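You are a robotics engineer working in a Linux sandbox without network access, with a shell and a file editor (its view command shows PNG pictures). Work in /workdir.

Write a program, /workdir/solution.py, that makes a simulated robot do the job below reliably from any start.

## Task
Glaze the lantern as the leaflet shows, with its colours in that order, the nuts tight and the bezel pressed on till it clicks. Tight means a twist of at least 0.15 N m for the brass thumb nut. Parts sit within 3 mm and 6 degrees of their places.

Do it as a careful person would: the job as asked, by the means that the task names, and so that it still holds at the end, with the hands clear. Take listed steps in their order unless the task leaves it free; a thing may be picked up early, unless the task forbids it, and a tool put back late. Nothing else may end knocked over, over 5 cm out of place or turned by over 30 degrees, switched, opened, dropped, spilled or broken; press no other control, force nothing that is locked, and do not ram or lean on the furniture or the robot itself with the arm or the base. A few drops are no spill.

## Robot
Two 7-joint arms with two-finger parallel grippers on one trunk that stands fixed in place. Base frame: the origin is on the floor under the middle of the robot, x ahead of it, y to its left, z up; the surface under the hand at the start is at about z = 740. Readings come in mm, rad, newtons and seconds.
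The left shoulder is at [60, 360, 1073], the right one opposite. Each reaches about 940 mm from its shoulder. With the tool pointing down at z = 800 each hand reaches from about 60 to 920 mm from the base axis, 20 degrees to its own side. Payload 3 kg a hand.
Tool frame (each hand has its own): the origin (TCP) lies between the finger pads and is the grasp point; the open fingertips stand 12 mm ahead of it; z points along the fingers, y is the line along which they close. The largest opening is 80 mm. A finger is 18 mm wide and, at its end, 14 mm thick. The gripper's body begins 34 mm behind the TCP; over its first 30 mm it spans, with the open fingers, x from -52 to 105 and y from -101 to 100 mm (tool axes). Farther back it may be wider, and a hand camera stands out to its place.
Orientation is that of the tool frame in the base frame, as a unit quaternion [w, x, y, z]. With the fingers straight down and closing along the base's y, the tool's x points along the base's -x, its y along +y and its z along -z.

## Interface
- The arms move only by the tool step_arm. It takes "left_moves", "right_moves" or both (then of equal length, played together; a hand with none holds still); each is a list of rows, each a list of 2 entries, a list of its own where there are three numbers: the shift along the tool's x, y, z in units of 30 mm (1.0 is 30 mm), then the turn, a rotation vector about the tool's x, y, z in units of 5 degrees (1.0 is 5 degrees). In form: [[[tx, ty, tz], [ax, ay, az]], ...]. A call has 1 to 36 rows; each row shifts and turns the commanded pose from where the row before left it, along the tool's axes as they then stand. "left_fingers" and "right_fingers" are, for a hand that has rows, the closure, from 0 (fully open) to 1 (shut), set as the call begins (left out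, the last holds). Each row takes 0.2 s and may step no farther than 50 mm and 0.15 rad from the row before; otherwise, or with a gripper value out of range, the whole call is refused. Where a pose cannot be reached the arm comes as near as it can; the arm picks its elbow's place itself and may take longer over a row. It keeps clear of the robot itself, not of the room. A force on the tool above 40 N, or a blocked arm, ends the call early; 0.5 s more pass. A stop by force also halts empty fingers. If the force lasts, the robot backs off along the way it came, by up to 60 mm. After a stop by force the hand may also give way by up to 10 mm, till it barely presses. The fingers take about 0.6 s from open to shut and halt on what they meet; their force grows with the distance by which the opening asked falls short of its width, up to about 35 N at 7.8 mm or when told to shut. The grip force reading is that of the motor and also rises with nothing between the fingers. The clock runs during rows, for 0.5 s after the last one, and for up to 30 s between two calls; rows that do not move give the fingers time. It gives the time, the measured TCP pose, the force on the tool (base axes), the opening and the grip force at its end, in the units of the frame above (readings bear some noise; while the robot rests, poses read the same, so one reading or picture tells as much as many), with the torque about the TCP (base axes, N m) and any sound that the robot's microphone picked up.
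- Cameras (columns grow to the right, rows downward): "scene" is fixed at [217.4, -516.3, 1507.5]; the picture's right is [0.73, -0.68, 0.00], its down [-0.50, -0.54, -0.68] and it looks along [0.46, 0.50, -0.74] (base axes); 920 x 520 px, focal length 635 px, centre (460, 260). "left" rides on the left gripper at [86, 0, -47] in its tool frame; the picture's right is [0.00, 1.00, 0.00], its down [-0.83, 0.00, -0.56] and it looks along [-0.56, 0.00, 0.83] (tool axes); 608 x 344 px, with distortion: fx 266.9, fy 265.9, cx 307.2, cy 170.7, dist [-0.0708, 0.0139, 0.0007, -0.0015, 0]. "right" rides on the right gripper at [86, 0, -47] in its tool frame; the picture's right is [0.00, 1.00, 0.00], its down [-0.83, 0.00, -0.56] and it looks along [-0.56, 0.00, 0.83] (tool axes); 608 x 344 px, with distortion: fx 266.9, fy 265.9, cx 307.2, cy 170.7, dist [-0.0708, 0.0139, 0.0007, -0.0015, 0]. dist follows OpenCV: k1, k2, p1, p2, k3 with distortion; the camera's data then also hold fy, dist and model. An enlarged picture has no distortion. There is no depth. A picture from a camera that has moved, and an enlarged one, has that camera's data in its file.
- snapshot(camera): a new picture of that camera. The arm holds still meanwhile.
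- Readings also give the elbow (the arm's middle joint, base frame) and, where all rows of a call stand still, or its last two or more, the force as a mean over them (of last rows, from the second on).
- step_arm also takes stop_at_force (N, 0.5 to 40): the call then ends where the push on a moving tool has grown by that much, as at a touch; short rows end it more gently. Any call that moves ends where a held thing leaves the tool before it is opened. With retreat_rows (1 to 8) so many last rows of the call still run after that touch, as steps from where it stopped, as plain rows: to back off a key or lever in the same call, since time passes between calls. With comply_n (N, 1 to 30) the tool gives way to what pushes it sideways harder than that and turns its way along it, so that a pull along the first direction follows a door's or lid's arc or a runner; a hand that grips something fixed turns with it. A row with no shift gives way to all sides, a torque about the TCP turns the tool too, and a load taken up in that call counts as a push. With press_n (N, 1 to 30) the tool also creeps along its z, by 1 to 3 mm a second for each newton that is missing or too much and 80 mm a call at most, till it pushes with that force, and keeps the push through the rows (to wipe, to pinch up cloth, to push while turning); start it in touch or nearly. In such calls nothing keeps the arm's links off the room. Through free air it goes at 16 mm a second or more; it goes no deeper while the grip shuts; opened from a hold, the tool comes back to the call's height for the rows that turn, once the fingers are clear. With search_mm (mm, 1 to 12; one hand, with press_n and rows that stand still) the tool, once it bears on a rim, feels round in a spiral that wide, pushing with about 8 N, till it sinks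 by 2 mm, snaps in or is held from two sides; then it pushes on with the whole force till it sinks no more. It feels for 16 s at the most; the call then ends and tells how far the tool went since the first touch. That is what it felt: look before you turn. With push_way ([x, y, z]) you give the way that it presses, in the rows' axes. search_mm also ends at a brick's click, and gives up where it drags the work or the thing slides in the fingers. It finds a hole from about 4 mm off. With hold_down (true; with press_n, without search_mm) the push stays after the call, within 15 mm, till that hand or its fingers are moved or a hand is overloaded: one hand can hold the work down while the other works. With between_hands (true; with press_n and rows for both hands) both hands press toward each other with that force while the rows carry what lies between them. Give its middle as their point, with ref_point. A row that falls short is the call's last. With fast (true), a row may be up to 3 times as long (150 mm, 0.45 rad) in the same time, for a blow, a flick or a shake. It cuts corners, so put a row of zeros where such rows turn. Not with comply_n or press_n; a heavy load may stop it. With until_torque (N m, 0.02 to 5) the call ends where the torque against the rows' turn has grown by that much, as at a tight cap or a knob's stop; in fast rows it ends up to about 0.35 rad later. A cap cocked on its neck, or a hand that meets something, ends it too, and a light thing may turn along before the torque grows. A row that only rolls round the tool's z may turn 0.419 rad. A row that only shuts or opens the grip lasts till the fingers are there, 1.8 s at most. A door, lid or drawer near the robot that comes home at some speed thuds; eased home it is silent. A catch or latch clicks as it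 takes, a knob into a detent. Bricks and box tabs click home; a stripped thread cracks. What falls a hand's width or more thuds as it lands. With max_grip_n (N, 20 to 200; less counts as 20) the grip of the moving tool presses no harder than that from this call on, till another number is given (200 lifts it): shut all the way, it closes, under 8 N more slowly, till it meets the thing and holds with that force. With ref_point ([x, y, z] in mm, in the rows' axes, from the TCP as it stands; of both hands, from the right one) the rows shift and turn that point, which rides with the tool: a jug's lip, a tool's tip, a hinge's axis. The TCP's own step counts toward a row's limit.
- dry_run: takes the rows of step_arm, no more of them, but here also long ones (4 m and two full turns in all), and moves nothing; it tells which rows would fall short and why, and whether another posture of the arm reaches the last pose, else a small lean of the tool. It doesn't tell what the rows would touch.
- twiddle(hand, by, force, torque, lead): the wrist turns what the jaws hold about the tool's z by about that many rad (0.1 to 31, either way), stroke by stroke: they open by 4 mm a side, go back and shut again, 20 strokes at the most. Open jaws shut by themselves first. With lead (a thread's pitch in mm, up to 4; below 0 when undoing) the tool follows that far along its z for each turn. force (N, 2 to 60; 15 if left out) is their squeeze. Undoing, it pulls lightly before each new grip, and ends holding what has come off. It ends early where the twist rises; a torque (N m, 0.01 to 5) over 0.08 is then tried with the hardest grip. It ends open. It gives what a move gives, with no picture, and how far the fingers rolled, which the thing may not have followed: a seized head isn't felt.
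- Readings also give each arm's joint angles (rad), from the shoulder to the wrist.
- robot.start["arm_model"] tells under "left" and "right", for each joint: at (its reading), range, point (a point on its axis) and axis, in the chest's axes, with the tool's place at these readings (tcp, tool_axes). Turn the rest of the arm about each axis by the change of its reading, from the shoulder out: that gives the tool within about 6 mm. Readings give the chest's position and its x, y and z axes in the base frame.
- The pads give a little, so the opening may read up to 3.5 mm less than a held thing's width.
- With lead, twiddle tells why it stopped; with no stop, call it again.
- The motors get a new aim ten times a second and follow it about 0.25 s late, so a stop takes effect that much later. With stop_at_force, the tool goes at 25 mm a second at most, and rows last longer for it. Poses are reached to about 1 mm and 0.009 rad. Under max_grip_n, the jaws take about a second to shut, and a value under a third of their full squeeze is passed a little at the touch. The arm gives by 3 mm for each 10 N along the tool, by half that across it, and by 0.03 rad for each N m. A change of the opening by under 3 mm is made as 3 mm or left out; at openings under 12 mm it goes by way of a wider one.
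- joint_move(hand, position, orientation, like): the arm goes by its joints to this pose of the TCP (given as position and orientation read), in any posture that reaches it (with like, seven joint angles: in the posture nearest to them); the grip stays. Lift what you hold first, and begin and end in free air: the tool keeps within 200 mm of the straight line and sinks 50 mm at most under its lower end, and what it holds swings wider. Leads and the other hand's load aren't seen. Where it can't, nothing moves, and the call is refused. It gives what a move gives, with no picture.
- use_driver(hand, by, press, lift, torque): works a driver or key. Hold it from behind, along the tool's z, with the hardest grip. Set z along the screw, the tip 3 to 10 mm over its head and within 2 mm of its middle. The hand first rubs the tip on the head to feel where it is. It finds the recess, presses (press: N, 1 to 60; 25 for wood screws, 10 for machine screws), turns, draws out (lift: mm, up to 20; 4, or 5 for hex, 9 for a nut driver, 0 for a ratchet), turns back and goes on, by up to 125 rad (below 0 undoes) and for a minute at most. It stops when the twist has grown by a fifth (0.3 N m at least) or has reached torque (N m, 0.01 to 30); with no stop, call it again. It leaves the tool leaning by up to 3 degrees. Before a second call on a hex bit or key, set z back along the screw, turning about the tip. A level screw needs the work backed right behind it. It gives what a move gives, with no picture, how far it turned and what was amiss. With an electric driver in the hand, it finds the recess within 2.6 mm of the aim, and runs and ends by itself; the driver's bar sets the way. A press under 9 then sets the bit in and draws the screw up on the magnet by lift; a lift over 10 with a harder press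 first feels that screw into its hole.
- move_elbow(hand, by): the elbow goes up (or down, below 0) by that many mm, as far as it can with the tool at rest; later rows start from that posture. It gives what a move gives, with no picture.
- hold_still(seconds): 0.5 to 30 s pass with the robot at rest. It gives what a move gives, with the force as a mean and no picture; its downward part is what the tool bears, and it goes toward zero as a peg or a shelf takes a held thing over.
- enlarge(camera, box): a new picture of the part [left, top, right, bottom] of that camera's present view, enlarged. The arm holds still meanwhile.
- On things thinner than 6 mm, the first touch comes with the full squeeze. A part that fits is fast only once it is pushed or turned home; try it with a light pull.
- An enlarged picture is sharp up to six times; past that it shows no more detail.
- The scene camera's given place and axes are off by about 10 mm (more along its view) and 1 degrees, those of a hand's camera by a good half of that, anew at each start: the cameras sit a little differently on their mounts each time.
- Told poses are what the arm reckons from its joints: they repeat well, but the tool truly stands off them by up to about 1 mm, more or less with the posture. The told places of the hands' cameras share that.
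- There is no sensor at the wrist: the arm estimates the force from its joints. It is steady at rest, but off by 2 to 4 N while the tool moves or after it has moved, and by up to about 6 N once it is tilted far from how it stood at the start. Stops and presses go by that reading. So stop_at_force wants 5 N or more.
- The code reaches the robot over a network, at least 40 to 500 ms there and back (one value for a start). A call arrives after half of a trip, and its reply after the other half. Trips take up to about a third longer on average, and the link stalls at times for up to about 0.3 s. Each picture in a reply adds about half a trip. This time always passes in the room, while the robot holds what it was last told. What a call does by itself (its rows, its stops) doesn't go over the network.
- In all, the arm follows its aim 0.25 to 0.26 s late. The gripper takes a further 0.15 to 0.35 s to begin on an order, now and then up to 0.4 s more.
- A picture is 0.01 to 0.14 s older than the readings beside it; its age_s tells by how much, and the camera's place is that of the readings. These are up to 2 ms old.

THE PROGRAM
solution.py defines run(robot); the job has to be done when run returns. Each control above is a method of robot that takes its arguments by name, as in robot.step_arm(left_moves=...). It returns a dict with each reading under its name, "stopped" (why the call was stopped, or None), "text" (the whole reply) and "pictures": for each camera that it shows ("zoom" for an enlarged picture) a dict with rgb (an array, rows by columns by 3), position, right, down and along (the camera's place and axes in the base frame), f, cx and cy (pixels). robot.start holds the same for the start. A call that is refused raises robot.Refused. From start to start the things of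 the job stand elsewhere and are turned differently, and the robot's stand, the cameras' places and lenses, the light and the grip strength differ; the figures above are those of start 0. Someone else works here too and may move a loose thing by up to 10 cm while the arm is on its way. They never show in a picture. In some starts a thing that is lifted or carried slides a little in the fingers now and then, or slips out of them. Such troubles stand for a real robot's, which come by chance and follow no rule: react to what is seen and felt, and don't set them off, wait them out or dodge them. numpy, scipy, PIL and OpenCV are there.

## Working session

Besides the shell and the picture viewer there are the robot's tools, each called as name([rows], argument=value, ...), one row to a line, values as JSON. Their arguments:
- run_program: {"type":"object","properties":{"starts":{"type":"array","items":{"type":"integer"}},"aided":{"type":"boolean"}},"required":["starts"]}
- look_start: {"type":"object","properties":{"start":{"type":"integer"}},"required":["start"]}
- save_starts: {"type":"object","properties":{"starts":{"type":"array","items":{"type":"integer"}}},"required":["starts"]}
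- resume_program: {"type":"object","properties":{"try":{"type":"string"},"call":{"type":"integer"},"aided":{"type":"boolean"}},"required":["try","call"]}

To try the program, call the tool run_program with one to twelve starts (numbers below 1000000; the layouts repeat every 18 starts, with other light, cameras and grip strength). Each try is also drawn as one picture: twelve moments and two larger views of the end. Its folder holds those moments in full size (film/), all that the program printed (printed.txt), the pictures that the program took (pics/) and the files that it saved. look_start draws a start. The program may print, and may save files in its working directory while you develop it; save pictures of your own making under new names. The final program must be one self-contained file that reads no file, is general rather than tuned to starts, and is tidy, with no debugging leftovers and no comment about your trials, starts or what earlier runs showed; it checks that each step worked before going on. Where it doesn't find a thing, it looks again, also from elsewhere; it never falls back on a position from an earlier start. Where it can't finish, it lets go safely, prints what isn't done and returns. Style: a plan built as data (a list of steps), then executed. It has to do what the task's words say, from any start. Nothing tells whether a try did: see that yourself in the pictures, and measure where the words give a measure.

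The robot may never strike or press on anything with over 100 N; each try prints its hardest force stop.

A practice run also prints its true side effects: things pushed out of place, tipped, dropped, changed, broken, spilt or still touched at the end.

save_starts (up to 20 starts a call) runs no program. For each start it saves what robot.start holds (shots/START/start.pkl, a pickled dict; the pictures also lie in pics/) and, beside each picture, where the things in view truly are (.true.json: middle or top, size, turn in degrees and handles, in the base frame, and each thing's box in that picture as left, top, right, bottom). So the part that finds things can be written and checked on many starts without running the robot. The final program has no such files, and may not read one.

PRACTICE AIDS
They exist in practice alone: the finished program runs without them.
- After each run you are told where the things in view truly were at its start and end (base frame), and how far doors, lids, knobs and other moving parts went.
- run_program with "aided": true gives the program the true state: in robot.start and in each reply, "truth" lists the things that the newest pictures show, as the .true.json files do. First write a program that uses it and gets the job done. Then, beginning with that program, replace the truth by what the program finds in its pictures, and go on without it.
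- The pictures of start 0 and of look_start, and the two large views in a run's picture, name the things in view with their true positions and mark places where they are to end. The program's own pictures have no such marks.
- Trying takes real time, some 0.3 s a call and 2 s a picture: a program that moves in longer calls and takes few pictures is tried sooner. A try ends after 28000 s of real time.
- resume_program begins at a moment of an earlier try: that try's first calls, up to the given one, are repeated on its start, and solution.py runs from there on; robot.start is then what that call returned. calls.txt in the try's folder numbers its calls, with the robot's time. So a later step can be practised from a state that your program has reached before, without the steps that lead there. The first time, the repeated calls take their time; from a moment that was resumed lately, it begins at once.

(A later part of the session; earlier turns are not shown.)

```bash
cd /workdir; cat dev/trace.py; cat dev/lg.sh dev/sub.py dev/off.py dev/v1.py; ls; ls runs | tail -30
```

```text
# ======== development tracing
import sys, time, pickle, os, traceback
T0 = time.time(); LOG = None; JOB = None; NPIC = [0]; CALLS = [0]; TRUTH = [[]]; LASTT = [0]
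def say(*a): print(f'{LASTT[0]:4.0f}', *a, file=LOG, flush=True)
def six(T): return np.r_[T[:3, 3], turn_of(T)]
def fmt(v, n=1): return '[' + ' '.join(f'{x:.{n}f}' for x in np.ravel(v)) + ']'
class Spy:
    def __init__(s, r): s.r = r; s.start = r.start; s.Refused = r.Refused
    def __getattr__(s, name):
        def call(**kw):
            r = getattr(s.r, name)(**kw); CALLS[0] += 1; LASTT[0] = r.get('t', LASTT[0])
            if name == 'enlarge': TRUTH[0] = r.get('truth') or []
            h = [l for l in r['text'].split('\n') if l.startswith('heard')]
            if h: say('   HEARD', h)
            return r
        return call
def wrapm(cls, name):
    def deco(f):
        old = getattr(cls, name); setattr(cls, name, lambda s, *a, **k: f(old, s, *a, **k))
    return deco
@wrapm(Arm, 'follow')
def _(old, s, way, gap=None, **g):
    ok = old(s, way, gap, **g); r = s.reply; e = six(inverse(way[-1]) @ s.pose)
    tag = 'F' if 'stop_at_force' in g else 'T' if 'until_torque' in g else 'g' if gap is not None and len(way) == 1 else 'm'
    say(f'   .{tag}', s.side[0], len(way), 'ok' if ok else 'NO', fmt(s.pose[:3, 3]), f'y{heading(s.pose):.0f}', 'e', fmt(s.pose[:3, 3] - way[-1][:3, 3]), f'{np.linalg.norm(e[3:]):.1f}', 'F', fmt(r[s.side + '_wrist_force'], 0), f'Tz {s.torque[2]:.2f} gap {s.gap}', 'j', fmt(r[s.side + '_joint angles'][:3]), (r['stopped'] or '')[:90].replace('stopped in ', ''))
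    return ok
@wrapm(Arm, 'look')
def _(old, s, *a, **k):
    real = s.robot.enlarge; got = {}
    class Once:
        def enlarge(_, **kw): got.update(real(**kw)); return got
    keep, s.robot = s.robot, Once(); v = old(s, *a, **k); s.robot = keep
    NPIC[0] += 1; v.n = NPIC[0]; pic = dict(got['pictures']['zoom']); rgb = pic.pop('rgb')
    cv2.imwrite(f'v{v.n:03d}.png', rgb[:, :, ::-1])
    pic.update(side=s.side, tool=s.pose, gap=s.gap, mount=s.mount.pose, truth=TRUTH[0], scene=dump_scene(JOB), other=(JOB.other(s).pose, JOB.other(s).gap))
    pickle.dump(pic, open(f'v{v.n:03d}.pkl', 'wb')); return v
def dump_scene(j): return [(t.kind.name, t.pose.copy(), t.fitted) for t in j.scene]
NAMES = {'candle': 'battery candle', 'chimney': 'glass chimney', 'frieze': 'leaded frieze', 'roof': 'lantern roof', 'roundel': 'red glass roundel'}
def vs_truth(t, truth=None):
    n = NAMES.get(t.kind.name, t.kind.name.replace(' ', ' lantern ')); c = [x for x in truth or TRUTH[0] if x['name'] == n]
    if not c: return ''
    mid = carry(t.pose, [0, 0, {'candle': 45, 'chimney': 47.3, 'frieze': 15, 'roof': 19, 'roundel': 2.1}.get(t.kind.name, 35)])
    x = min(c, key=lambda x: np.linalg.norm(x['centre'] - mid)); return 'true-est ' + fmt(x['centre'] - mid) + (f" tilt {x['tilt']}" if x.get('tilt') else '')
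_support = support
def support(views, thing, scene, *a):
    s = _support(views, thing, scene, *a)
    if hasattr(views[0], 'n') and not QUIET[0]: say('   sup', thing.kind.name, [v.n for v in views], f'{s:.2f}')
    return s
QUIET = [0]
_recognise = recognise
def recognise(views, *a):
    QUIET[0] = 1; found = _recognise(views, *a); QUIET[0] = 0
    say(' found', found and found[0].kind.name, f'wall {time.time() - T0:.0f}', *[fmt(t.pose[:2, 3] - JOB.frame.pose[:2, 3], 0) + f'{wrap(heading(t.pose), t.kind.symmetry or 1):.0f}/{sorted(contrast(v, t, JOB.scene) for v in views)[-2]:.2f}/{_support(views, t, JOB.scene):.2f}' for t in found]); return found
@wrapm(Job, 'calibrate')
def _(old, s):
    old(s); say('CAL', fmt(six(s.frame.pose), 2), 'L', fmt(six(s.left.mount.pose), 2), 'R', fmt(six(s.right.mount.pose), 2))
@wrapm(Job, 'choose')
def _(old, s, step, later):
    b = old(s, step, later); tilt = np.degrees(np.arctan2(-b.grasp[2, 0], -b.grasp[2, 2]))
    say(f'== {len(PLAN) - len(later) - 1} {step.kind.name} {heading(step.seat):.0f} {b.arm.side} cost {b.cost:.0f} w{b.hold.width} tilt {tilt:.0f} drop {b.placing.lift:.1f} stroke {b.placing.stroke} from', fmt((b.thing.pose - s.frame.pose)[:2, 3], 0), f'call {CALLS[0]} wall {time.time() - T0:.0f}'); return b
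@wrapm(Job, 'pick')
def _(old, s, b):
    before = b.thing.pose
    try: old(s, b)
    finally: say(' pick d', fmt(six(inverse(before) @ b.thing.pose)), vs_truth(b.thing))
@wrapm(Job, 'inspect')
def _(old, s, arm, thing, base, belief):
    a, b = thing.pose, base.pose; r = old(s, arm, thing, base, belief)
    say(' hover' if s.held is not None else ' check', f'v{NPIC[0]} sup {r:.2f} d', fmt(six(inverse(a) @ thing.pose)), 'base d', fmt(six(inverse(b) @ base.pose)[[0, 1, 2, 5]]), 'at', fmt(np.r_[base.pose[:3, 3], heading(base.pose)]), vs_truth(thing)); return r
@wrapm(Arm, 'lift_elbow')
def _(old, s):
    a, p = s.reply, s.pose; old(s)
    if s.reply is not a: say('   elbow', s.side[0], fmt(a[s.side + '_joint angles']), fmt(s.reply[s.side + '_joint angles']), fmt(s.pose[:3, 3] - p[:3, 3]))
@wrapm(Job, 'confirm')
def _(old, s, b, step):
    try: old(s, b, step)
    except Trouble: say(' CONFIRM FAIL'); b.thing.pose = s.seat(step) @ spin(b.placing.turn); b.thing.fitted = True
@wrapm(Job, 'find_again')
def _(old, s, arm, thing): say(' LOST', sys.exc_info()[1]); old(s, arm, thing)
@wrapm(Job, 'do')
def _(old, s, step, later):
    pickle.dump(dict(call=CALLS[0], npic=NPIC[0], done=len(PLAN) - len(later) - 1, scene=dump_scene(s), level=s.level, arms=[dict(aim=a.aim, mount=a.mount.pose, eye=a.eye, shoulder=a.shoulder, lens={k: v for k, v in a.lens.items() if k != 'rgb'}) for a in s.arms]), open(f'state{len(PLAN) - len(later) - 1:02d}.pkl', 'wb'))
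    if len(PLAN) - len(later) - 1 >= STOP: raise Trouble('dev stop')
    old(s, step, later)
@wrapm(Job, '__init__')
def _(old, s, robot):
    global JOB; JOB = s; old(s, robot)
@wrapm(Job, 'survey')
def _(old, s):
    if not STATE: return old(s)
    K = {k.name: k for k in globals().values() if isinstance(k, Kind)}
    s.scene = [Thing(K[n], p, f) for n, p, f in STATE['scene']]; s.frame = s.scene[0]; s.level = STATE['level']
    for a, d in zip(s.arms, STATE['arms']): a.aim, a.mount.pose, a.eye, a.shoulder = d['aim'], d['mount'], d['eye'], d['shoulder']
_run = run; FULL = list(PLAN)
def run(robot):
    global LOG; LOG = open('log.txt', 'w')
    if STATE:
        robot.start = dict(robot.start); CALLS[0] = STATE['call']; NPIC[0] = STATE['npic']
        if 'left_position' not in robot.start: robot.start = robot.hold_still(seconds=.5); CALLS[0] += 1
        robot.start['arm_model'] = {s: dict(point=[[60, y, 0]]) for s, y in (('left', 360), ('right', -360))}; robot.start['chest position'] = [0, 0, 1073]
        robot.start['pictures'] = {s: dict(d['lens'], rgb=np.zeros((344, 608, 3))) for s, d in zip(('left', 'right'), STATE['arms'])}
        old = Job.do; Job.do = lambda s, step, later: old(s, step, later) if len(PLAN) - len(later) - 1 >= STATE['done'] else None
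    try: _run(Spy(robot))
    except Exception: say(traceback.format_exc()); raise
    say('END', f'wall {time.time() - T0:.0f}')
#!/bin/bash
# lg.sh RUN START FROMSTEP [TOSTEP] [all]: log lines of these steps
f=/workdir/runs/$1_start$2/log.txt
awk -v a=$3 -v b=${4:-$3} '/ == /{n=$3} n!=""&&n>=a&&n<=b' $f | { if [ -z "$5" ]; then grep -v -E '^ *[0-9]+ +(\.[mg] . [0-9]+ ok|sup)'; else cat; fi; } | sed -e "s# j \[[^]]*\]##" -e 's/(.* hand): the force on the tool changed.*//' -e 's/  */ /g' | cut -c1-170
def sub(f, a, b):
    f = '/workdir/dev/' + f; s = open(f).read(); assert s.count(a) == 1, (f, a, s.count(a)); open(f, 'w').write(s.replace(a, b))
def between(f, a, b, new):
    f = '/workdir/dev/' + f; s = open(f).read(); i = s.index(a); j = s.index(b, i + 1) if b else len(s); open(f, 'w').write(s[:i] + new + s[j:])
import sys, glob, pickle, time, os
exec(''.join(open(f).read() for f in sorted(glob.glob('/workdir/dev/s[0-9]_*.py'))))
OFFS = {0: (0, 1, 4, 6, 7, 9), -50: (2, 3, 15), -100: (5, 10), -150: (8, 16), 50: (11, 12, 14, 17, 13)}
def FS(s): return np.array([770. + 50 * (s % 18 == 13), -100 + [k for k in OFFS if s % 18 in OFFS[k]][0], 760])
def six(T): return np.r_[T[:3, 3], turn_of(T)]
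def fmt(v, n=1): return '[' + ' '.join(f'{x:.{n}f}' for x in np.ravel(v)) + ']'
def fingers_at(tool, gap): return [Thing(FINGER, tool @ spin(a) @ pose((0, gap / 2, 0))) for a in (0, 180)]
KINDS = {k.name: k for k in list(globals().values()) if isinstance(k, Kind)}
def load(run, n, mounts=None):
    p = pickle.load(open(f'{run}/v{n:03d}.pkl', 'rb')); p['rgb'] = cv2.imread(f'{run}/v{n:03d}.png')[:, :, ::-1]
    v = View(p, mounts[p['side']] if mounts else Offset(p['mount']), fingers_at(p['tool'], p['gap']))
    v.rgb = p['rgb']; v.tool = p['tool']; v.name = f'{run}/{n}'; v.truth = p.get('truth'); v.side = p['side']; v.gap = p['gap']; v.other = p['other']
    v.scene = [Thing(KINDS[n], q, f) for n, q, f in p['scene']]; return v
def draw(v, things, scene, span=2.5):
    im = v.rgb[:, :, ::-1].copy()
    for t in things:
        m = visible(v, t, scene); out, clear = edges(v, m, span)
        for q, c in zip(m.pixels, clear): cv2.circle(im, tuple(np.round(q).astype(int)), 0, (255, 0, 255) if c > .3 else (255, 255, 0), -1)
    cv2.putText(im, v.name[-28:], (4, 12), 0, .4, (0, 255, 255)); return im
def sheet(ims, path, cols=2):
    ims = list(ims)
    while len(ims) % cols: ims.append(0 * ims[0])
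    cv2.imwrite(path, np.vstack([np.hstack(ims[i:i + cols]) for i in range(0, len(ims), cols)]))
exec(open('/workdir/dev/off.py').read())
# v1.py KINDS run:n ... : overlay the scene as it was after the fit (taken from the next picture) 
kind = sys.argv[1]; ims = []
for a in sys.argv[2:]:
    run, n = a.split(':'); run = 'runs/' + run.replace('_', '_start'); n = int(n)
    v = load(run, n); sc = v.scene
    ims.append(draw(v, [t for t in sc if t.kind.name in kind.split(',')], sc))
sheet(ims, '/tmp/a.png', 2)
dev
pics
runs
shots
solution.py
start0
011_start2
011_start3
011_start4
011_start5
011_start6
011_start7
011_start8
012_start0
013_start0
014_start0
014_start11
014_start8
015_start0
015_start11
015_start12
015_start13
015_start3
015_start5
015_start6
015_start8
016_start12
017_start12
018_start0
018_start11
018_start12
018_start13
018_start3
018_start5
018_start6
018_start8
```

```bash
cd /workdir; dev/lg.sh 018 3 15 15 all | head -120
```

```text
 506 == 15 nut -0 right cost 25 w22 tilt 15 drop 0.0 stroke 100 from [-148 -55] call 295 wall 1462
 513 .m l 14 ok [598.1 559.5 1031.1] y0 e [-1.9 -0.5 0.1] 0.3 F [-0 1 2] Tz -0.08 gap 0.0 
 514 elbow l [0.3 0.1 -0.6 2.0 0.1 1.0 -0.4] [0.3 0.1 -0.6 2.0 0.1 1.0 -0.4] [0.2 -0.5 0.1]
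 517 .m r 9 ok [622.1 -205.3 847.5] y60 e [-0.0 -0.2 0.2] 0.4 F [-1 -2 -0] Tz 0.16 gap 34.3 
 517 sup nut [98] 0.69
 518 .m r 2 ok [618.6 -205.6 800.1] y60 e [-0.8 0.4 0.6] 0.4 F [-2 -1 -2] Tz 0.07 gap 34.3 
 519 .F r 5 ok [619.4 -206.4 777.2] y60 e [-0.0 -0.4 -0.3] 0.2 F [-3 0 -0] Tz 0.05 gap 34.3 
 521 .g r 1 ok [619.4 -206.4 777.3] y60 e [-0.0 -0.4 -0.2] 0.2 F [-3 1 -0] Tz 0.09 gap 21.1 
 522 .m r 3 ok [619.3 -206.0 796.7] y60 e [-0.1 -0.0 -0.8] 0.3 F [-2 0 -2] Tz -0.07 gap 21.1 
 522 pick d [-2.7 -0.8 0.2 0.0 0.0 -0.0] 
 525 .m r 13 ok [830.9 -116.4 916.9] y75 e [0.1 0.1 0.2] 0.1 F [-3 -1 -2] Tz 0.01 gap 21.1 
 529 .m l 14 ok [632.3 86.3 1045.8] y-60 e [-0.3 -0.3 -1.4] 0.3 F [-0 -0 -1] Tz -0.18 gap 0.0 
 529 sup nut [100, 99] 0.49
 529 hover v100 sup 0.49 d [-1.3 0.7 -0.8 -0.2 6.3 -0.0] base d [-0.6 1.4 0.0 0.1] at [769.6 -148.5 760.3 -0.3] 
 530 .m r 1 ok [830.4 -116.2 908.2] y75 e [-0.3 -0.5 0.8] 0.3 F [-2 1 -2] Tz -0.01 gap 21.1 
 532 .F r 6 ok [831.0 -115.7 904.2] y75 e [0.3 -0.0 4.3] 0.1 F [-4 -0 5] Tz 0.06 gap 21.1 
 536 .T r 13 ok [829.4 -114.3 903.5] y-25 e [0.8 -0.5 1.6] 0.2 F [-1 -2 4] Tz 0.08 gap 20.5 
 538 .g r 1 ok [829.4 -114.4 903.4] y-25 e [0.8 -0.6 1.5] 0.1 F [-2 -0 0] Tz 0.11 gap 27.6 
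 539 .m r 5 ok [830.5 -115.4 902.3] y75 e [-0.2 0.3 0.4] 0.4 F [-2 0 0] Tz -0.03 gap 27.6 
 540 .g r 1 ok [830.9 -115.9 902.0] y75 e [0.2 -0.2 0.1] 0.3 F [-2 1 -0] Tz -0.05 gap 21.1 
 544 .T r 13 ok [829.3 -114.5 901.9] y-25 e [0.7 -0.7 -0.0] 0.3 F [0 -1 -0] Tz 0.06 gap 20.8 
 545 .g r 1 ok [829.3 -114.5 901.8] y-25 e [0.7 -0.7 -0.1] 0.3 F [-2 -0 -2] Tz 0.06 gap 27.8 
 547 .m r 5 ok [830.5 -116.7 901.6] y75 e [-0.2 -1.0 -0.3] 0.5 F [-1 0 0] Tz -0.05 gap 27.8 
 548 .g r 1 ok [830.9 -116.9 901.6] y75 e [0.2 -1.2 -0.3] 0.4 F [-2 -0 0] Tz 0.00 gap 21.3 
 551 .T r 13 ok [829.6 -114.4 901.7] y-25 e [1.0 -0.6 -0.2] 0.2 F [2 -1 3] Tz 0.01 gap 21.1 
 553 .g r 1 ok [829.6 -114.4 901.7] y-25 e [1.0 -0.6 -0.2] 0.3 F [-2 -1 1] Tz 0.01 gap 27.0 
 555 .m r 5 ok [830.7 -116.6 901.0] y75 e [-0.0 -0.9 -0.9] 0.7 F [-2 2 0] Tz 0.05 gap 27.0 
 557 .g r 1 ok [830.6 -116.9 900.5] y75 e [-0.1 -1.2 -1.4] 0.4 F [-2 1 -0] Tz 0.07 gap 21.6 
 560 .T r 13 ok [829.4 -114.3 900.6] y-25 e [0.8 -0.5 -1.3] 0.3 F [-0 -0 -1] Tz 0.05 gap 21.6 
 562 .g r 1 ok [829.4 -114.4 900.7] y-26 e [0.8 -0.6 -1.2] 0.6 F [-3 -2 -1] Tz 0.09 gap 27.6 
 563 .m r 5 ok [830.7 -116.7 900.1] y75 e [-0.0 -1.0 -1.8] 0.5 F [-1 0 -0] Tz 0.06 gap 27.6 
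 565 .g r 1 ok [830.7 -116.8 900.2] y75 e [-0.0 -1.1 -1.7] 0.5 F [-0 0 0] Tz -0.03 gap 21.3 
 568 .T r 13 ok [828.8 -114.0 900.4] y-25 e [0.2 -0.2 -1.5] 0.5 F [1 0 -2] Tz 0.03 gap 21.1 
 569 .g r 1 ok [828.1 -115.4 900.6] y-25 e [-0.5 -1.6 -1.3] 0.4 F [-1 -1 -1] Tz 0.02 gap 28.1 
 571 .m r 5 ok [829.6 -117.3 899.3] y75 e [-1.1 -1.6 -2.6] 0.5 F [-3 -1 -0] Tz 0.03 gap 28.1 
 572 .g r 1 ok [830.2 -117.5 900.3] y75 e [-0.5 -1.8 -1.6] 0.3 F [-2 -1 0] Tz 0.13 gap 20.8 
 576 .T r 13 ok [828.6 -114.0 900.4] y-26 e [0.0 -0.2 -1.5] 0.6 F [-1 3 -0] Tz 0.00 gap 20.8 
 577 .g r 1 ok [828.6 -114.0 900.4] y-26 e [0.0 -0.2 -1.5] 0.8 F [-1 1 -0] Tz -0.01 gap 27.8 
 580 .m r 5 ok [830.2 -116.0 899.8] y75 e [-0.5 -0.3 -2.1] 0.7 F [-2 -0 -2] Tz 0.07 gap 27.8 
 582 .g r 1 ok [830.6 -116.2 899.8] y75 e [-0.1 -0.5 -2.1] 0.6 F [0 2 -1] Tz 0.10 gap 21.3 
 585 .T r 13 ok [829.0 -114.0 899.6] y-26 e [0.4 -0.2 -2.3] 0.6 F [2 2 0] Tz 0.16 gap 20.8 
 586 .g r 1 ok [829.0 -114.1 899.6] y-26 e [0.4 -0.3 -2.3] 0.8 F [-2 -1 1] Tz 0.15 gap 27.8 
 588 .m r 5 ok [829.3 -117.0 899.2] y75 e [-1.4 -1.3 -2.7] 0.5 F [-2 1 -1] Tz 0.00 gap 27.8 
 589 .g r 1 ok [829.9 -117.3 898.9] y74 e [-0.8 -1.6 -3.0] 0.6 F [-2 1 -1] Tz 0.09 gap 21.3 
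 592 .T r 13 ok [828.5 -114.0 899.2] y-26 e [-0.1 -0.2 -2.7] 0.6 F [1 5 0] Tz 0.18 gap 21.1 
 594 .g r 1 ok [828.7 -114.4 899.3] y-26 e [0.1 -0.6 -2.6] 0.9 F [-2 -1 0] Tz 0.12 gap 27.3 
 596 .m r 5 ok [829.8 -117.9 899.4] y75 e [-0.9 -2.2 -2.5] 0.4 F [-0 -0 0] Tz 0.07 gap 27.3 
 598 .g r 1 ok [830.0 -117.8 899.0] y75 e [-0.7 -2.1 -2.9] 0.5 F [-2 0 -0] Tz 0.11 gap 21.6 
 601 .T r 13 ok [828.1 -113.9 898.9] y-26 e [-0.5 -0.1 -3.0] 0.8 F [1 4 0] Tz 0.07 gap 21.6 
 603 .g r 1 ok [828.6 -114.9 899.4] y-26 e [0.0 -1.1 -2.5] 0.9 F [-1 -4 1] Tz 0.12 gap 27.6 
 605 .m r 5 ok [828.9 -117.3 898.6] y74 e [-1.8 -1.6 -3.3] 0.8 F [-1 0 -0] Tz 0.17 gap 27.6 
 606 .g r 1 ok [829.7 -118.8 898.7] y74 e [-1.0 -3.1 -3.2] 0.8 F [-1 0 -0] Tz 0.03 gap 21.3 
 610 .T r 13 ok [827.6 -113.5 898.6] y-26 e [-1.0 0.3 -3.3] 0.7 F [-1 7 -0] Tz 0.12 gap 21.3 
 612 .g r 1 ok [828.1 -114.9 899.2] y-26 e [-0.5 -1.1 -2.7] 0.8 F [-1 -2 1] Tz 0.11 gap 27.6 
 614 .m r 5 ok [829.7 -117.9 898.4] y74 e [-1.0 -2.2 -3.5] 0.9 F [-2 -1 -1] Tz -0.05 gap 27.3 
 616 .g r 1 ok [830.0 -117.9 898.5] y74 e [-0.7 -2.2 -3.4] 0.9 F [-2 -0 -1] Tz -0.06 gap 20.8 
 619 .T r 13 ok [827.9 -113.6 898.8] y-26 e [-0.7 0.2 -3.1] 0.8 F [0 6 1] Tz 0.09 gap 20.8 
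 622 .g r 1 ok [828.1 -113.8 899.5] y-26 e [-0.5 0.0 -2.4] 0.8 F [0 -1 2] Tz 0.07 gap 27.6 
 623 .m r 5 ok [828.8 -118.4 897.7] y74 e [-1.9 -2.7 -4.2] 1.0 F [-1 -1 -1] Tz 0.11 gap 27.8 
 624 .g r 1 ok [829.4 -119.5 898.2] y74 e [-1.3 -3.8 -3.7] 0.9 F [-4 -3 -1] Tz 0.15 gap 21.1 
 627 .T r 13 ok [827.4 -113.7 898.3] y-25 e [-1.2 0.1 -3.6] 0.6 F [2 4 -0] Tz 0.49 gap 20.8 
 630 .g r 1 ok [828.2 -113.6 899.1] y-25 e [-0.4 0.2 -2.8] 0.7 F [1 -0 1] Tz 0.18 gap 27.3 
 631 .m r 5 NO [828.4 -119.0 897.4] y74 e [-2.3 -3.3 -4.5] 1.1 F [-2 -2 0] Tz -0.01 gap 27.8 
 633 .g r 1 ok [829.5 -119.1 897.9] y74 e [1.1 -0.1 0.5] 0.2 F [-2 -2 -0] Tz 0.01 gap 21.3 
 636 .T r 13 ok [828.9 -114.3 898.0] y-25 e [0.3 -0.5 -3.9] 0.3 F [-5 -1 -8] Tz 0.07 gap 20.8 
 638 .g r 1 ok [829.2 -114.4 898.5] y-25 e [0.6 -0.6 -3.4] 0.3 F [-1 -2 0] Tz 0.07 gap 27.8 
 640 .m r 5 ok [831.3 -116.5 902.0] y74 e [0.6 -0.8 0.1] 0.6 F [-1 -2 -0] Tz 0.19 gap 27.8 
 641 .g r 1 ok [830.5 -115.8 901.9] y74 e [-0.2 -0.1 -0.0] 0.7 F [-4 -2 0] Tz 0.05 gap 21.1 
 644 .T r 13 ok [830.1 -114.7 901.8] y-26 e [1.5 -0.9 -0.1] 0.8 F [0 -3 2] Tz 0.14 gap 21.1 
 645 .g r 1 ok [829.0 -114.4 900.6] y-26 e [0.4 -0.6 -1.3] 0.8 F [-2 -1 0] Tz 0.11 gap 27.8 
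 647 .m r 5 ok [831.4 -116.9 900.4] y74 e [0.7 -1.2 -1.5] 0.5 F [-2 1 -1] Tz -0.07 gap 27.8 
 648 .g r 1 ok [830.5 -115.7 901.4] y75 e [-0.2 -0.0 -0.5] 0.5 F [-5 0 1] Tz -0.05 gap 21.3 
 652 .T r 13 ok [830.3 -114.9 901.4] y-26 e [1.7 -1.1 -0.5] 1.0 F [0 2 0] Tz 0.00 gap 21.3 
 653 .g r 1 ok [829.1 -114.3 901.1] y-26 e [0.5 -0.5 -0.8] 0.5 F [-1 0 0] Tz 0.08 gap 27.3 
 655 .m r 5 ok [831.1 -117.1 900.5] y74 e [0.4 -1.4 -1.4] 0.8 F [-2 -1 -1] Tz -0.03 gap 27.3 
 656 .g r 1 ok [830.6 -116.6 900.8] y74 e [-0.1 -0.9 -1.1] 0.5 F [-6 -1 -1] Tz -0.06 gap 21.3 
 659 .T r 13 ok [829.6 -114.6 900.7] y-26 e [1.0 -0.8 -1.2] 0.7 F [-1 1 -1] Tz -0.04 gap 21.3 
 660 .g r 1 ok [828.8 -115.0 900.7] y-26 e [0.2 -1.2 -1.2] 0.7 F [-0 -1 -0] Tz 0.04 gap 27.3 
 662 .m r 5 ok [830.6 -117.0 900.1] y75 e [-0.1 -1.3 -1.8] 0.3 F [-2 -2 -1] Tz 0.15 gap 27.3 
 663 .g r 1 ok [830.4 -116.6 900.4] y74 e [-0.3 -0.9 -1.5] 0.6 F [-5 -2 -2] Tz 0.06 gap 21.1 
 666 .T r 13 ok [829.0 -114.3 900.3] y-26 e [0.4 -0.5 -1.6] 0.9 F [0 3 1] Tz 0.13 gap 20.5 
 668 .g r 1 ok [829.2 -114.7 899.9] y-26 e [0.6 -0.9 -2.0] 0.9 F [-2 -1 0] Tz 0.07 gap 27.6 
 670 .m r 5 ok [830.8 -117.2 899.9] y75 e [0.1 -1.5 -2.0] 0.4 F [-2 -1 -1] Tz 0.07 gap 27.6 
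 671 .g r 1 ok [830.4 -116.7 899.8] y74 e [-0.3 -1.0 -2.1] 0.7 F [-5 -0 -1] Tz 0.07 gap 20.8 
 674 .T r 13 ok [829.7 -114.7 899.9] y-26 e [1.1 -0.9 -2.0] 1.0 F [0 4 0] Tz 0.06 gap 20.5 
 676 .g r 1 ok [829.7 -114.9 900.4] y-26 e [1.1 -1.1 -1.5] 1.0 F [-1 0 -1] Tz 0.01 gap 27.6 
 678 .m r 5 ok [830.9 -117.6 899.4] y74 e [0.2 -1.9 -2.5] 0.7 F [-1 -0 -2] Tz 0.17 gap 27.6 
 679 .g r 1 ok [830.4 -117.2 899.6] y74 e [-0.3 -1.5 -2.3] 0.7 F [-2 -0 -1] Tz 0.14 gap 21.1 
 682 .T r 13 ok [829.1 -114.7 899.6] y-26 e [0.5 -0.9 -2.3] 1.1 F [-1 3 1] Tz 0.14 gap 21.1 
 684 .g r 1 ok [829.2 -115.0 899.7] y-26 e [0.6 -1.2 -2.2] 1.3 F [-3 0 1] Tz 0.02 gap 27.0 
 686 .m r 5 ok [830.7 -117.7 899.9] y74 e [-0.0 -2.0 -2.0] 0.9 F [-1 -1 -2] Tz 0.00 gap 27.0 
 687 .g r 1 ok [830.2 -117.6 899.6] y74 e [-0.5 -1.9 -2.3] 1.0 F [-1 -1 -1] Tz -0.01 gap 21.3 
 690 .T r 13 ok [829.0 -114.4 899.4] y-26 e [0.4 -0.6 -2.5] 1.1 F [3 4 1] Tz 0.13 gap 21.3 
 692 .g r 1 ok [829.0 -114.6 899.4] y-26 e [0.4 -0.8 -2.5] 1.3 F [-2 -1 1] Tz 0.14 gap 27.3 
 694 .m r 5 ok [830.2 -118.3 898.8] y74 e [-0.5 -2.6 -3.1] 0.7 F [-2 -1 -1] Tz 0.17 gap 27.3 
 695 .g r 1 ok [830.2 -118.4 898.9] y74 e [-0.5 -2.7 -3.0] 1.2 F [-2 -0 -1] Tz 0.05 gap 21.3 
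 698 .T r 13 ok [828.2 -114.3 899.1] y-26 e [-0.4 -0.5 -2.8] 1.3 F [-2 6 -0] Tz 0.15 gap 21.3 
 701 .g r 1 ok [829.0 -115.0 899.4] y-26 e [0.4 -1.2 -2.5] 1.2 F [-1 -3 1] Tz 0.28 gap 27.3 
 702 .m r 5 ok [830.0 -118.2 898.6] y74 e [-0.7 -2.5 -3.3] 0.5 F [-2 -1 -0] Tz 0.02 gap 27.3 
 704 .g r 1 ok [830.2 -118.6 899.1] y74 e [-0.5 -2.9 -2.8] 0.9 F [-3 -0 0] Tz 0.06 gap 20.8 
 707 .T r 13 ok [828.6 -114.6 898.6] y-26 e [0.0 -0.8 -3.3] 1.1 F [-2 4 1] Tz 0.12 gap 21.3 
 709 .g r 1 ok [829.1 -115.6 899.3] y-26 e [0.5 -1.8 -2.6] 1.2 F [-0 -2 1] Tz 0.21 gap 27.3 
 711 .m r 5 ok [830.0 -118.5 897.9] y74 e [-0.7 -2.8 -4.0] 1.1 F [-2 -1 0] Tz 0.14 gap 27.3 
 712 .g r 1 ok [830.3 -118.6 898.0] y74 e [-0.4 -2.9 -3.9] 1.4 F [-2 -2 1] Tz 0.07 gap 20.8 
 716 .T r 13 ok [828.4 -114.3 898.5] y-26 e [-0.2 -0.5 -3.4] 1.2 F [-3 4 -0] Tz 0.09 gap 21.3 
 718 .g r 1 ok [829.0 -115.4 899.3] y-26 e [0.4 -1.6 -2.6] 1.3 F [0 -3 1] Tz 0.21 gap 27.3 
 720 .m r 5 ok [829.3 -118.4 898.5] y74 e [-1.4 -2.7 -3.4] 0.6 F [-2 -0 -0] Tz 0.09 gap 27.3 
 721 .g r 1 ok [830.2 -119.2 898.0] y74 e [-0.5 -3.5 -3.9] 1.0 F [-2 -0 -0] Tz 0.03 gap 20.8 
 725 .T r 13 ok [828.4 -114.5 898.4] y-26 e [-0.2 -0.7 -3.5] 1.2 F [-0 7 -1] Tz 0.06 gap 21.3 
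 727 .g r 1 ok [829.1 -115.1 899.4] y-26 e [0.5 -1.3 -2.5] 1.3 F [0 -2 1] Tz 0.12 gap 27.3 
 728 .m r 5 NO [830.0 -119.3 896.9] y74 e [-0.7 -3.6 -5.0] 1.1 F [-2 1 -0] Tz -0.05 gap 27.3 
 730 .g r 1 ok [830.0 -119.3 897.2] y73 e [0.0 0.0 0.3] 0.4 F [-2 1 -0] Tz 0.10 gap 20.8 
 733 .T r 13 ok [828.8 -114.4 901.0] y-25 e [0.2 -0.6 -0.9] 0.3 F [2 -3 -1] Tz 0.11 gap 21.3 
 734 .g r 1 ok [829.1 -113.3 902.0] y-25 e [0.5 0.5 0.1] 0.4 F [-0 -0 1] Tz -0.09 gap 27.3 
 736 .m r 5 ok [830.4 -115.9 901.4] y75 e [-0.3 -0.2 -0.5] 0.3 F [-0 -1 -2] Tz 0.11 gap 27.3 
 737 .g r 1 ok [830.9 -115.9 901.8] y75 e [0.2 -0.2 -0.1] 0.4 F [-1 -1 -1] Tz 0.02 gap 20.8 
 740 .T r 13 ok [828.9 -114.3 902.0] y-25 e [0.3 -0.5 0.1] 0.4 F [-1 -2 -0] Tz 0.10 gap 21.3 
 741 .g r 1 ok [828.9 -114.5 901.1] y-25 e [0.3 -0.7 -0.8] 0.4 F [-1 -1 -0] Tz 0.00 gap 27.3 
 743 .m r 5 ok [830.5 -116.2 901.0] y75 e [-0.2 -0.5 -0.9] 0.2 F [-4 -2 -2] Tz -0.01 gap 27.3 
 744 .g r 1 ok [830.8 -116.1 901.0] y75 e [0.1 -0.4 -0.9] 0.3 F [-1 -1 -1] Tz -0.07 gap 20.8 
```

```bash
cd /workdir; dev/lg.sh 018 5 15 15 all | head -50; echo; dev/lg.sh 018 0 15 17 | head -70
```

```text
 548 == 15 nut -0 right cost 23 w22 tilt 10 drop 0.0 stroke 105 from [-149 -55] call 293 wall 1552
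 556 .m l 16 ok [599.9 560.1 1030.2] y-0 e [-0.1 0.1 -0.0] 0.3 F [-0 0 1] Tz -0.05 gap 0.0 
 558 .m r 9 ok [619.9 -255.4 846.5] y60 e [-0.3 -0.3 -0.9] 0.2 F [2 3 -0] Tz -0.16 gap 33.8 
 558 sup nut [100] 0.74
 560 .m r 2 ok [619.8 -255.5 799.9] y60 e [0.7 0.1 0.6] 0.2 F [1 -0 1] Tz -0.07 gap 33.8 
 562 .F r 5 ok [619.1 -256.2 777.4] y60 e [-0.0 -0.6 0.1] 0.2 F [-1 2 2] Tz -0.01 gap 33.8 
 563 .g r 1 ok [619.1 -256.2 777.3] y60 e [-0.0 -0.6 0.0] 0.4 F [-0 2 2] Tz 0.00 gap 21.1 
 564 .m r 3 ok [618.9 -255.4 796.9] y60 e [-0.2 0.2 -0.4] 0.4 F [0 -1 -1] Tz -0.09 gap 13.9 
 564 pick d [-1.1 -0.4 -0.1 -0.0 -0.0 -0.0] 
 564 LOST the nut is not in the fingers
 566 .g r 1 ok [619.0 -255.4 797.1] y60 e [-0.0 0.1 -0.1] 0.3 F [0 -1 -1] Tz -0.10 gap 26.0 
 570 .m r 18 ok [526.0 -202.8 1013.4] y-29 e [-0.7 0.3 -0.3] 0.5 F [1 0 -0] Tz -0.04 gap 0.0 
 572 .m r 8 ok [519.4 -292.8 1013.7] y20 e [-0.6 -0.1 0.0] 0.3 F [1 3 -0] Tz 0.01 gap 0.0 
 575 .m r 8 ok [584.2 -354.7 1013.6] y71 e [-0.1 0.7 -0.1] 0.2 F [-1 2 1] Tz -0.23 gap 0.0 
 575 found nut wall 1599 [-151 -52]-0/0.98/0.48
 575 == 15 nut -0 right cost 23 w22 tilt 10 drop 0.0 stroke 105 from [-151 -52] call 307 wall 1601
 580 .m r 8 ok [618.8 -251.2 846.4] y60 e [0.1 0.2 0.1] 0.2 F [0 1 1] Tz -0.12 gap 34.1 
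 580 sup nut [104] 0.66
 582 .m r 2 ok [616.8 -251.2 798.8] y60 e [0.2 0.7 0.2] 0.2 F [1 2 1] Tz 0.07 gap 34.1 
 583 .F r 5 ok [616.8 -252.0 776.7] y60 e [0.2 -0.1 0.1] 0.1 F [-0 1 1] Tz 0.12 gap 34.1 
 585 .g r 1 ok [616.7 -252.1 776.9] y60 e [0.1 -0.2 0.3] 0.1 F [0 1 3] Tz 0.08 gap 20.5 
 586 .m r 3 ok [616.5 -252.1 796.5] y60 e [-0.1 -0.2 -0.1] 0.1 F [1 0 -2] Tz -0.08 gap 20.5 
 586 pick d [-2.2 -0.4 0.3 -0.0 0.0 0.0] 
 589 .m r 13 ok [830.6 -164.7 916.7] y80 e [0.4 0.3 -0.1] 0.2 F [0 1 -1] Tz -0.12 gap 20.5 
 593 .m l 16 ok [634.0 36.7 1047.1] y-60 e [0.7 -0.4 -0.8] 0.3 F [0 2 1] Tz 0.21 gap 0.0 
 593 sup nut [106, 105] 0.72
 593 hover v106 sup 0.72 d [0.2 1.1 0.0 0.5 -0.9 -0.0] base d [0.4 -0.8 -0.0 0.0] at [770.1 -200.2 760.1 0.1] 
 596 .m r 1 ok [831.5 -166.0 906.6] y80 e [-0.1 -0.1 -0.2] 0.2 F [2 1 -0] Tz -0.10 gap 20.5 
 597 .F r 5 NO [830.2 -165.2 901.9] y80 e [-1.4 0.7 2.6] 0.1 F [-3 2 2] Tz -0.10 gap 20.5 row 4 
 602 .T r 14 ok [830.0 -164.4 901.5] y-24 e [0.2 1.4 0.2] 0.7 F [-3 4 2] Tz -0.17 gap 20.5 
 604 .g r 1 ok [830.0 -164.4 901.5] y-24 e [0.2 1.4 0.2] 0.6 F [2 1 1] Tz -0.16 gap 27.6 
 605 .m r 5 ok [833.2 -166.9 901.6] y81 e [1.6 -1.0 0.3] 0.9 F [-2 2 1] Tz -0.15 gap 27.6 
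 607 .g r 1 ok [831.6 -164.4 900.7] y80 e [0.0 1.5 -0.6] 0.3 F [-6 4 1] Tz -0.16 gap 20.5 
 613 .T r 14 ok [831.8 -164.8 900.4] y-25 e [2.0 1.0 -0.9] 0.2 F [-1 4 0] Tz -0.18 gap 20.5 
 615 .g r 1 ok [831.9 -164.8 900.4] y-25 e [2.1 1.0 -0.9] 0.2 F [-0 1 0] Tz -0.19 gap 27.6 
 617 .m r 5 ok [834.3 -166.6 900.9] y81 e [2.7 -0.7 -0.4] 0.6 F [-1 1 -1] Tz -0.12 gap 27.6 
 618 .g r 1 ok [831.7 -165.2 900.5] y81 e [0.1 0.7 -0.8] 0.8 F [-5 1 1] Tz -0.11 gap 20.5 
 622 .T r 14 ok [831.4 -164.7 900.2] y-25 e [1.6 1.1 -1.1] 0.6 F [-1 3 0] Tz -0.15 gap 20.5 
 624 .g r 1 ok [832.0 -166.2 900.3] y-25 e [2.2 -0.4 -1.0] 0.6 F [0 1 -0] Tz -0.10 gap 27.6 
 625 .m r 5 ok [834.2 -167.9 900.4] y81 e [2.6 -2.0 -0.9] 0.8 F [-0 1 0] Tz 0.03 gap 27.6 
 626 .g r 1 ok [831.8 -165.7 899.5] y80 e [0.2 0.2 -1.8] 0.5 F [-8 0 0] Tz 0.01 gap 20.5 
 630 .T r 14 ok [831.0 -164.1 899.4] y-24 e [1.2 1.7 -1.9] 0.7 F [-1 2 -0] Tz -0.01 gap 20.5 
 631 .g r 1 ok [832.2 -166.3 900.4] y-25 e [2.4 -0.5 -0.9] 0.4 F [2 1 -1] Tz -0.10 gap 27.6 
 633 .m r 5 ok [834.0 -165.8 900.7] y81 e [2.4 0.1 -0.6] 1.0 F [2 1 -0] Tz -0.10 gap 27.6 
 634 .g r 1 ok [832.8 -165.0 899.8] y81 e [1.2 0.9 -1.5] 0.8 F [-3 3 0] Tz 0.01 gap 20.5 
 638 .T r 14 ok [832.6 -164.7 899.4] y-25 e [2.8 1.1 -1.9] 0.6 F [-0 5 1] Tz -0.17 gap 20.5 
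 640 .g r 1 ok [832.7 -164.8 899.5] y-25 e [2.9 1.0 -1.8] 0.5 F [0 1 0] Tz -0.14 gap 27.6 
 642 .m r 5 ok [834.7 -165.8 899.8] y81 e [3.1 0.1 -1.5] 1.2 F [0 -0 -0] Tz -0.09 gap 27.6 
 643 .g r 1 ok [832.9 -165.0 899.3] y80 e [1.3 0.9 -2.0] 0.6 F [-5 0 0] Tz -0.18 gap 20.5 
 647 .T r 14 ok [832.7 -164.6 899.0] y-25 e [2.9 1.2 -2.3] 0.5 F [0 4 1] Tz 0.02 gap 20.5 

 491 == 15 nut -0 right cost 28 w22 tilt 20 drop 0.0 stroke 95 from [-151 -54] call 291 wall 1411
 501 pick d [0.0 0.0 0.0 -0.0 0.0 0.0] 
 501 LOST the nut is not where it was
 511 found nut wall 1442 [-104 -59]-0/0.99/0.53
 511 == 15 nut -0 right cost 28 w22 tilt 20 drop 0.0 stroke 95 from [-151 0] call 301 wall 1445
 520 .F r 5 ok [620.3 -100.5 775.8] y45 e [0.2 0.5 -0.2] 0.1 F [-0 -1 -1] Tz 0.16 gap 34.0 
 523 pick d [0.2 -0.5 0.3 -0.0 0.0 -0.0] 
 524 .m r 12 NO [620.1 -101.3 910.3] y45 e [-211.5 -36.0 -4.9] 25.3 F [1 -0 -2] Tz -0.05 gap 0.0 row 4 (right hand): the held thing left the tool; the commanded pose is n
 524 LOST the nut slipped out
 534 found nut wall 1486 [-141 -4]-0/0.96/0.26
 534 == 15 nut -0 right cost 28 w22 tilt 20 drop 0.0 stroke 95 from [-141 -4] call 315 wall 1489
 544 .F r 5 ok [630.1 -103.4 775.0] y45 e [0.7 -0.3 -0.2] 0.3 F [0 -0 -2] Tz 0.13 gap 34.0 
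 545 pick d [0.1 2.3 0.2 -0.0 -0.0 0.0] 
 545 LOST the nut is not in the fingers
 556 elbow r [0.9 0.2 -0.6 2.0 0.1 1.0 -1.3] [0.9 0.2 -0.6 2.0 0.1 1.0 -1.3] [-0.1 0.2 0.1]
 556 found nut wall 1527 [-143 -5]0/0.96/0.30
 556 == 15 nut -0 right cost 29 w22 tilt 20 drop 0.0 stroke 95 from [-143 -5] call 328 wall 1531
 567 .F r 5 ok [628.7 -104.0 775.1] y45 e [0.2 0.7 0.1] 0.2 F [1 -0 -1] Tz 0.05 gap 34.0 
 568 pick d [0.6 1.3 -0.0 -0.0 0.0 -0.0] 
 568 LOST the nut is not in the fingers
 574 elbow r [1.4 0.1 -0.9 2.2 0.1 0.9 0.8] [1.4 0.1 -0.9 2.1 0.1 0.9 0.8] [0.1 0.0 -0.1]
 577 elbow r [1.3 -0.0 -0.9 2.2 -0.0 0.9 -0.2] [1.3 -0.0 -0.9 2.2 -0.0 0.9 -0.2] [0.1 0.1 0.0]
 581 elbow r [1.1 0.2 -0.9 2.0 0.2 1.0 -1.4] [0.7 0.2 -0.4 2.0 0.1 1.0 -1.3] [0.3 -1.1 0.1]
 581 found nut wall 1570 [-144 -6]-0/0.97/0.33
 581 == 15 nut -0 right cost 29 w22 tilt 20 drop 0.0 stroke 95 from [-144 -6] call 343 wall 1573
 590 .F r 5 ok [627.3 -104.1 774.9] y45 e [0.1 0.7 -0.1] 0.1 F [-1 1 -1] Tz -0.03 gap 34.0 
 591 pick d [0.6 1.7 -0.0 -0.0 -0.0 0.0] 
 591 LOST the nut is not in the fingers
 597 elbow r [1.2 0.1 -0.6 2.2 0.1 0.9 0.8] [1.2 0.1 -0.6 2.2 0.1 0.9 0.8] [0.2 0.0 -0.1]
 600 elbow r [1.0 -0.0 -0.7 2.3 -0.0 0.9 -0.2] [1.0 -0.0 -0.7 2.2 -0.0 0.9 -0.2] [0.1 0.2 -0.1]
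 603 elbow r [0.9 0.2 -0.7 2.0 0.2 1.0 -1.3] [0.9 0.2 -0.7 2.0 0.2 1.0 -1.3] [-0.1 0.1 0.1]
 603 found nut wall 1611 [-145 -6]-0/0.97/0.28
 608 elbow r [0.6 0.2 -1.1 2.0 0.2 1.0 -0.5] [0.3 0.2 -0.7 2.0 0.1 1.0 -0.4] [0.0 0.3 -0.6]
 608 END wall 1618
```

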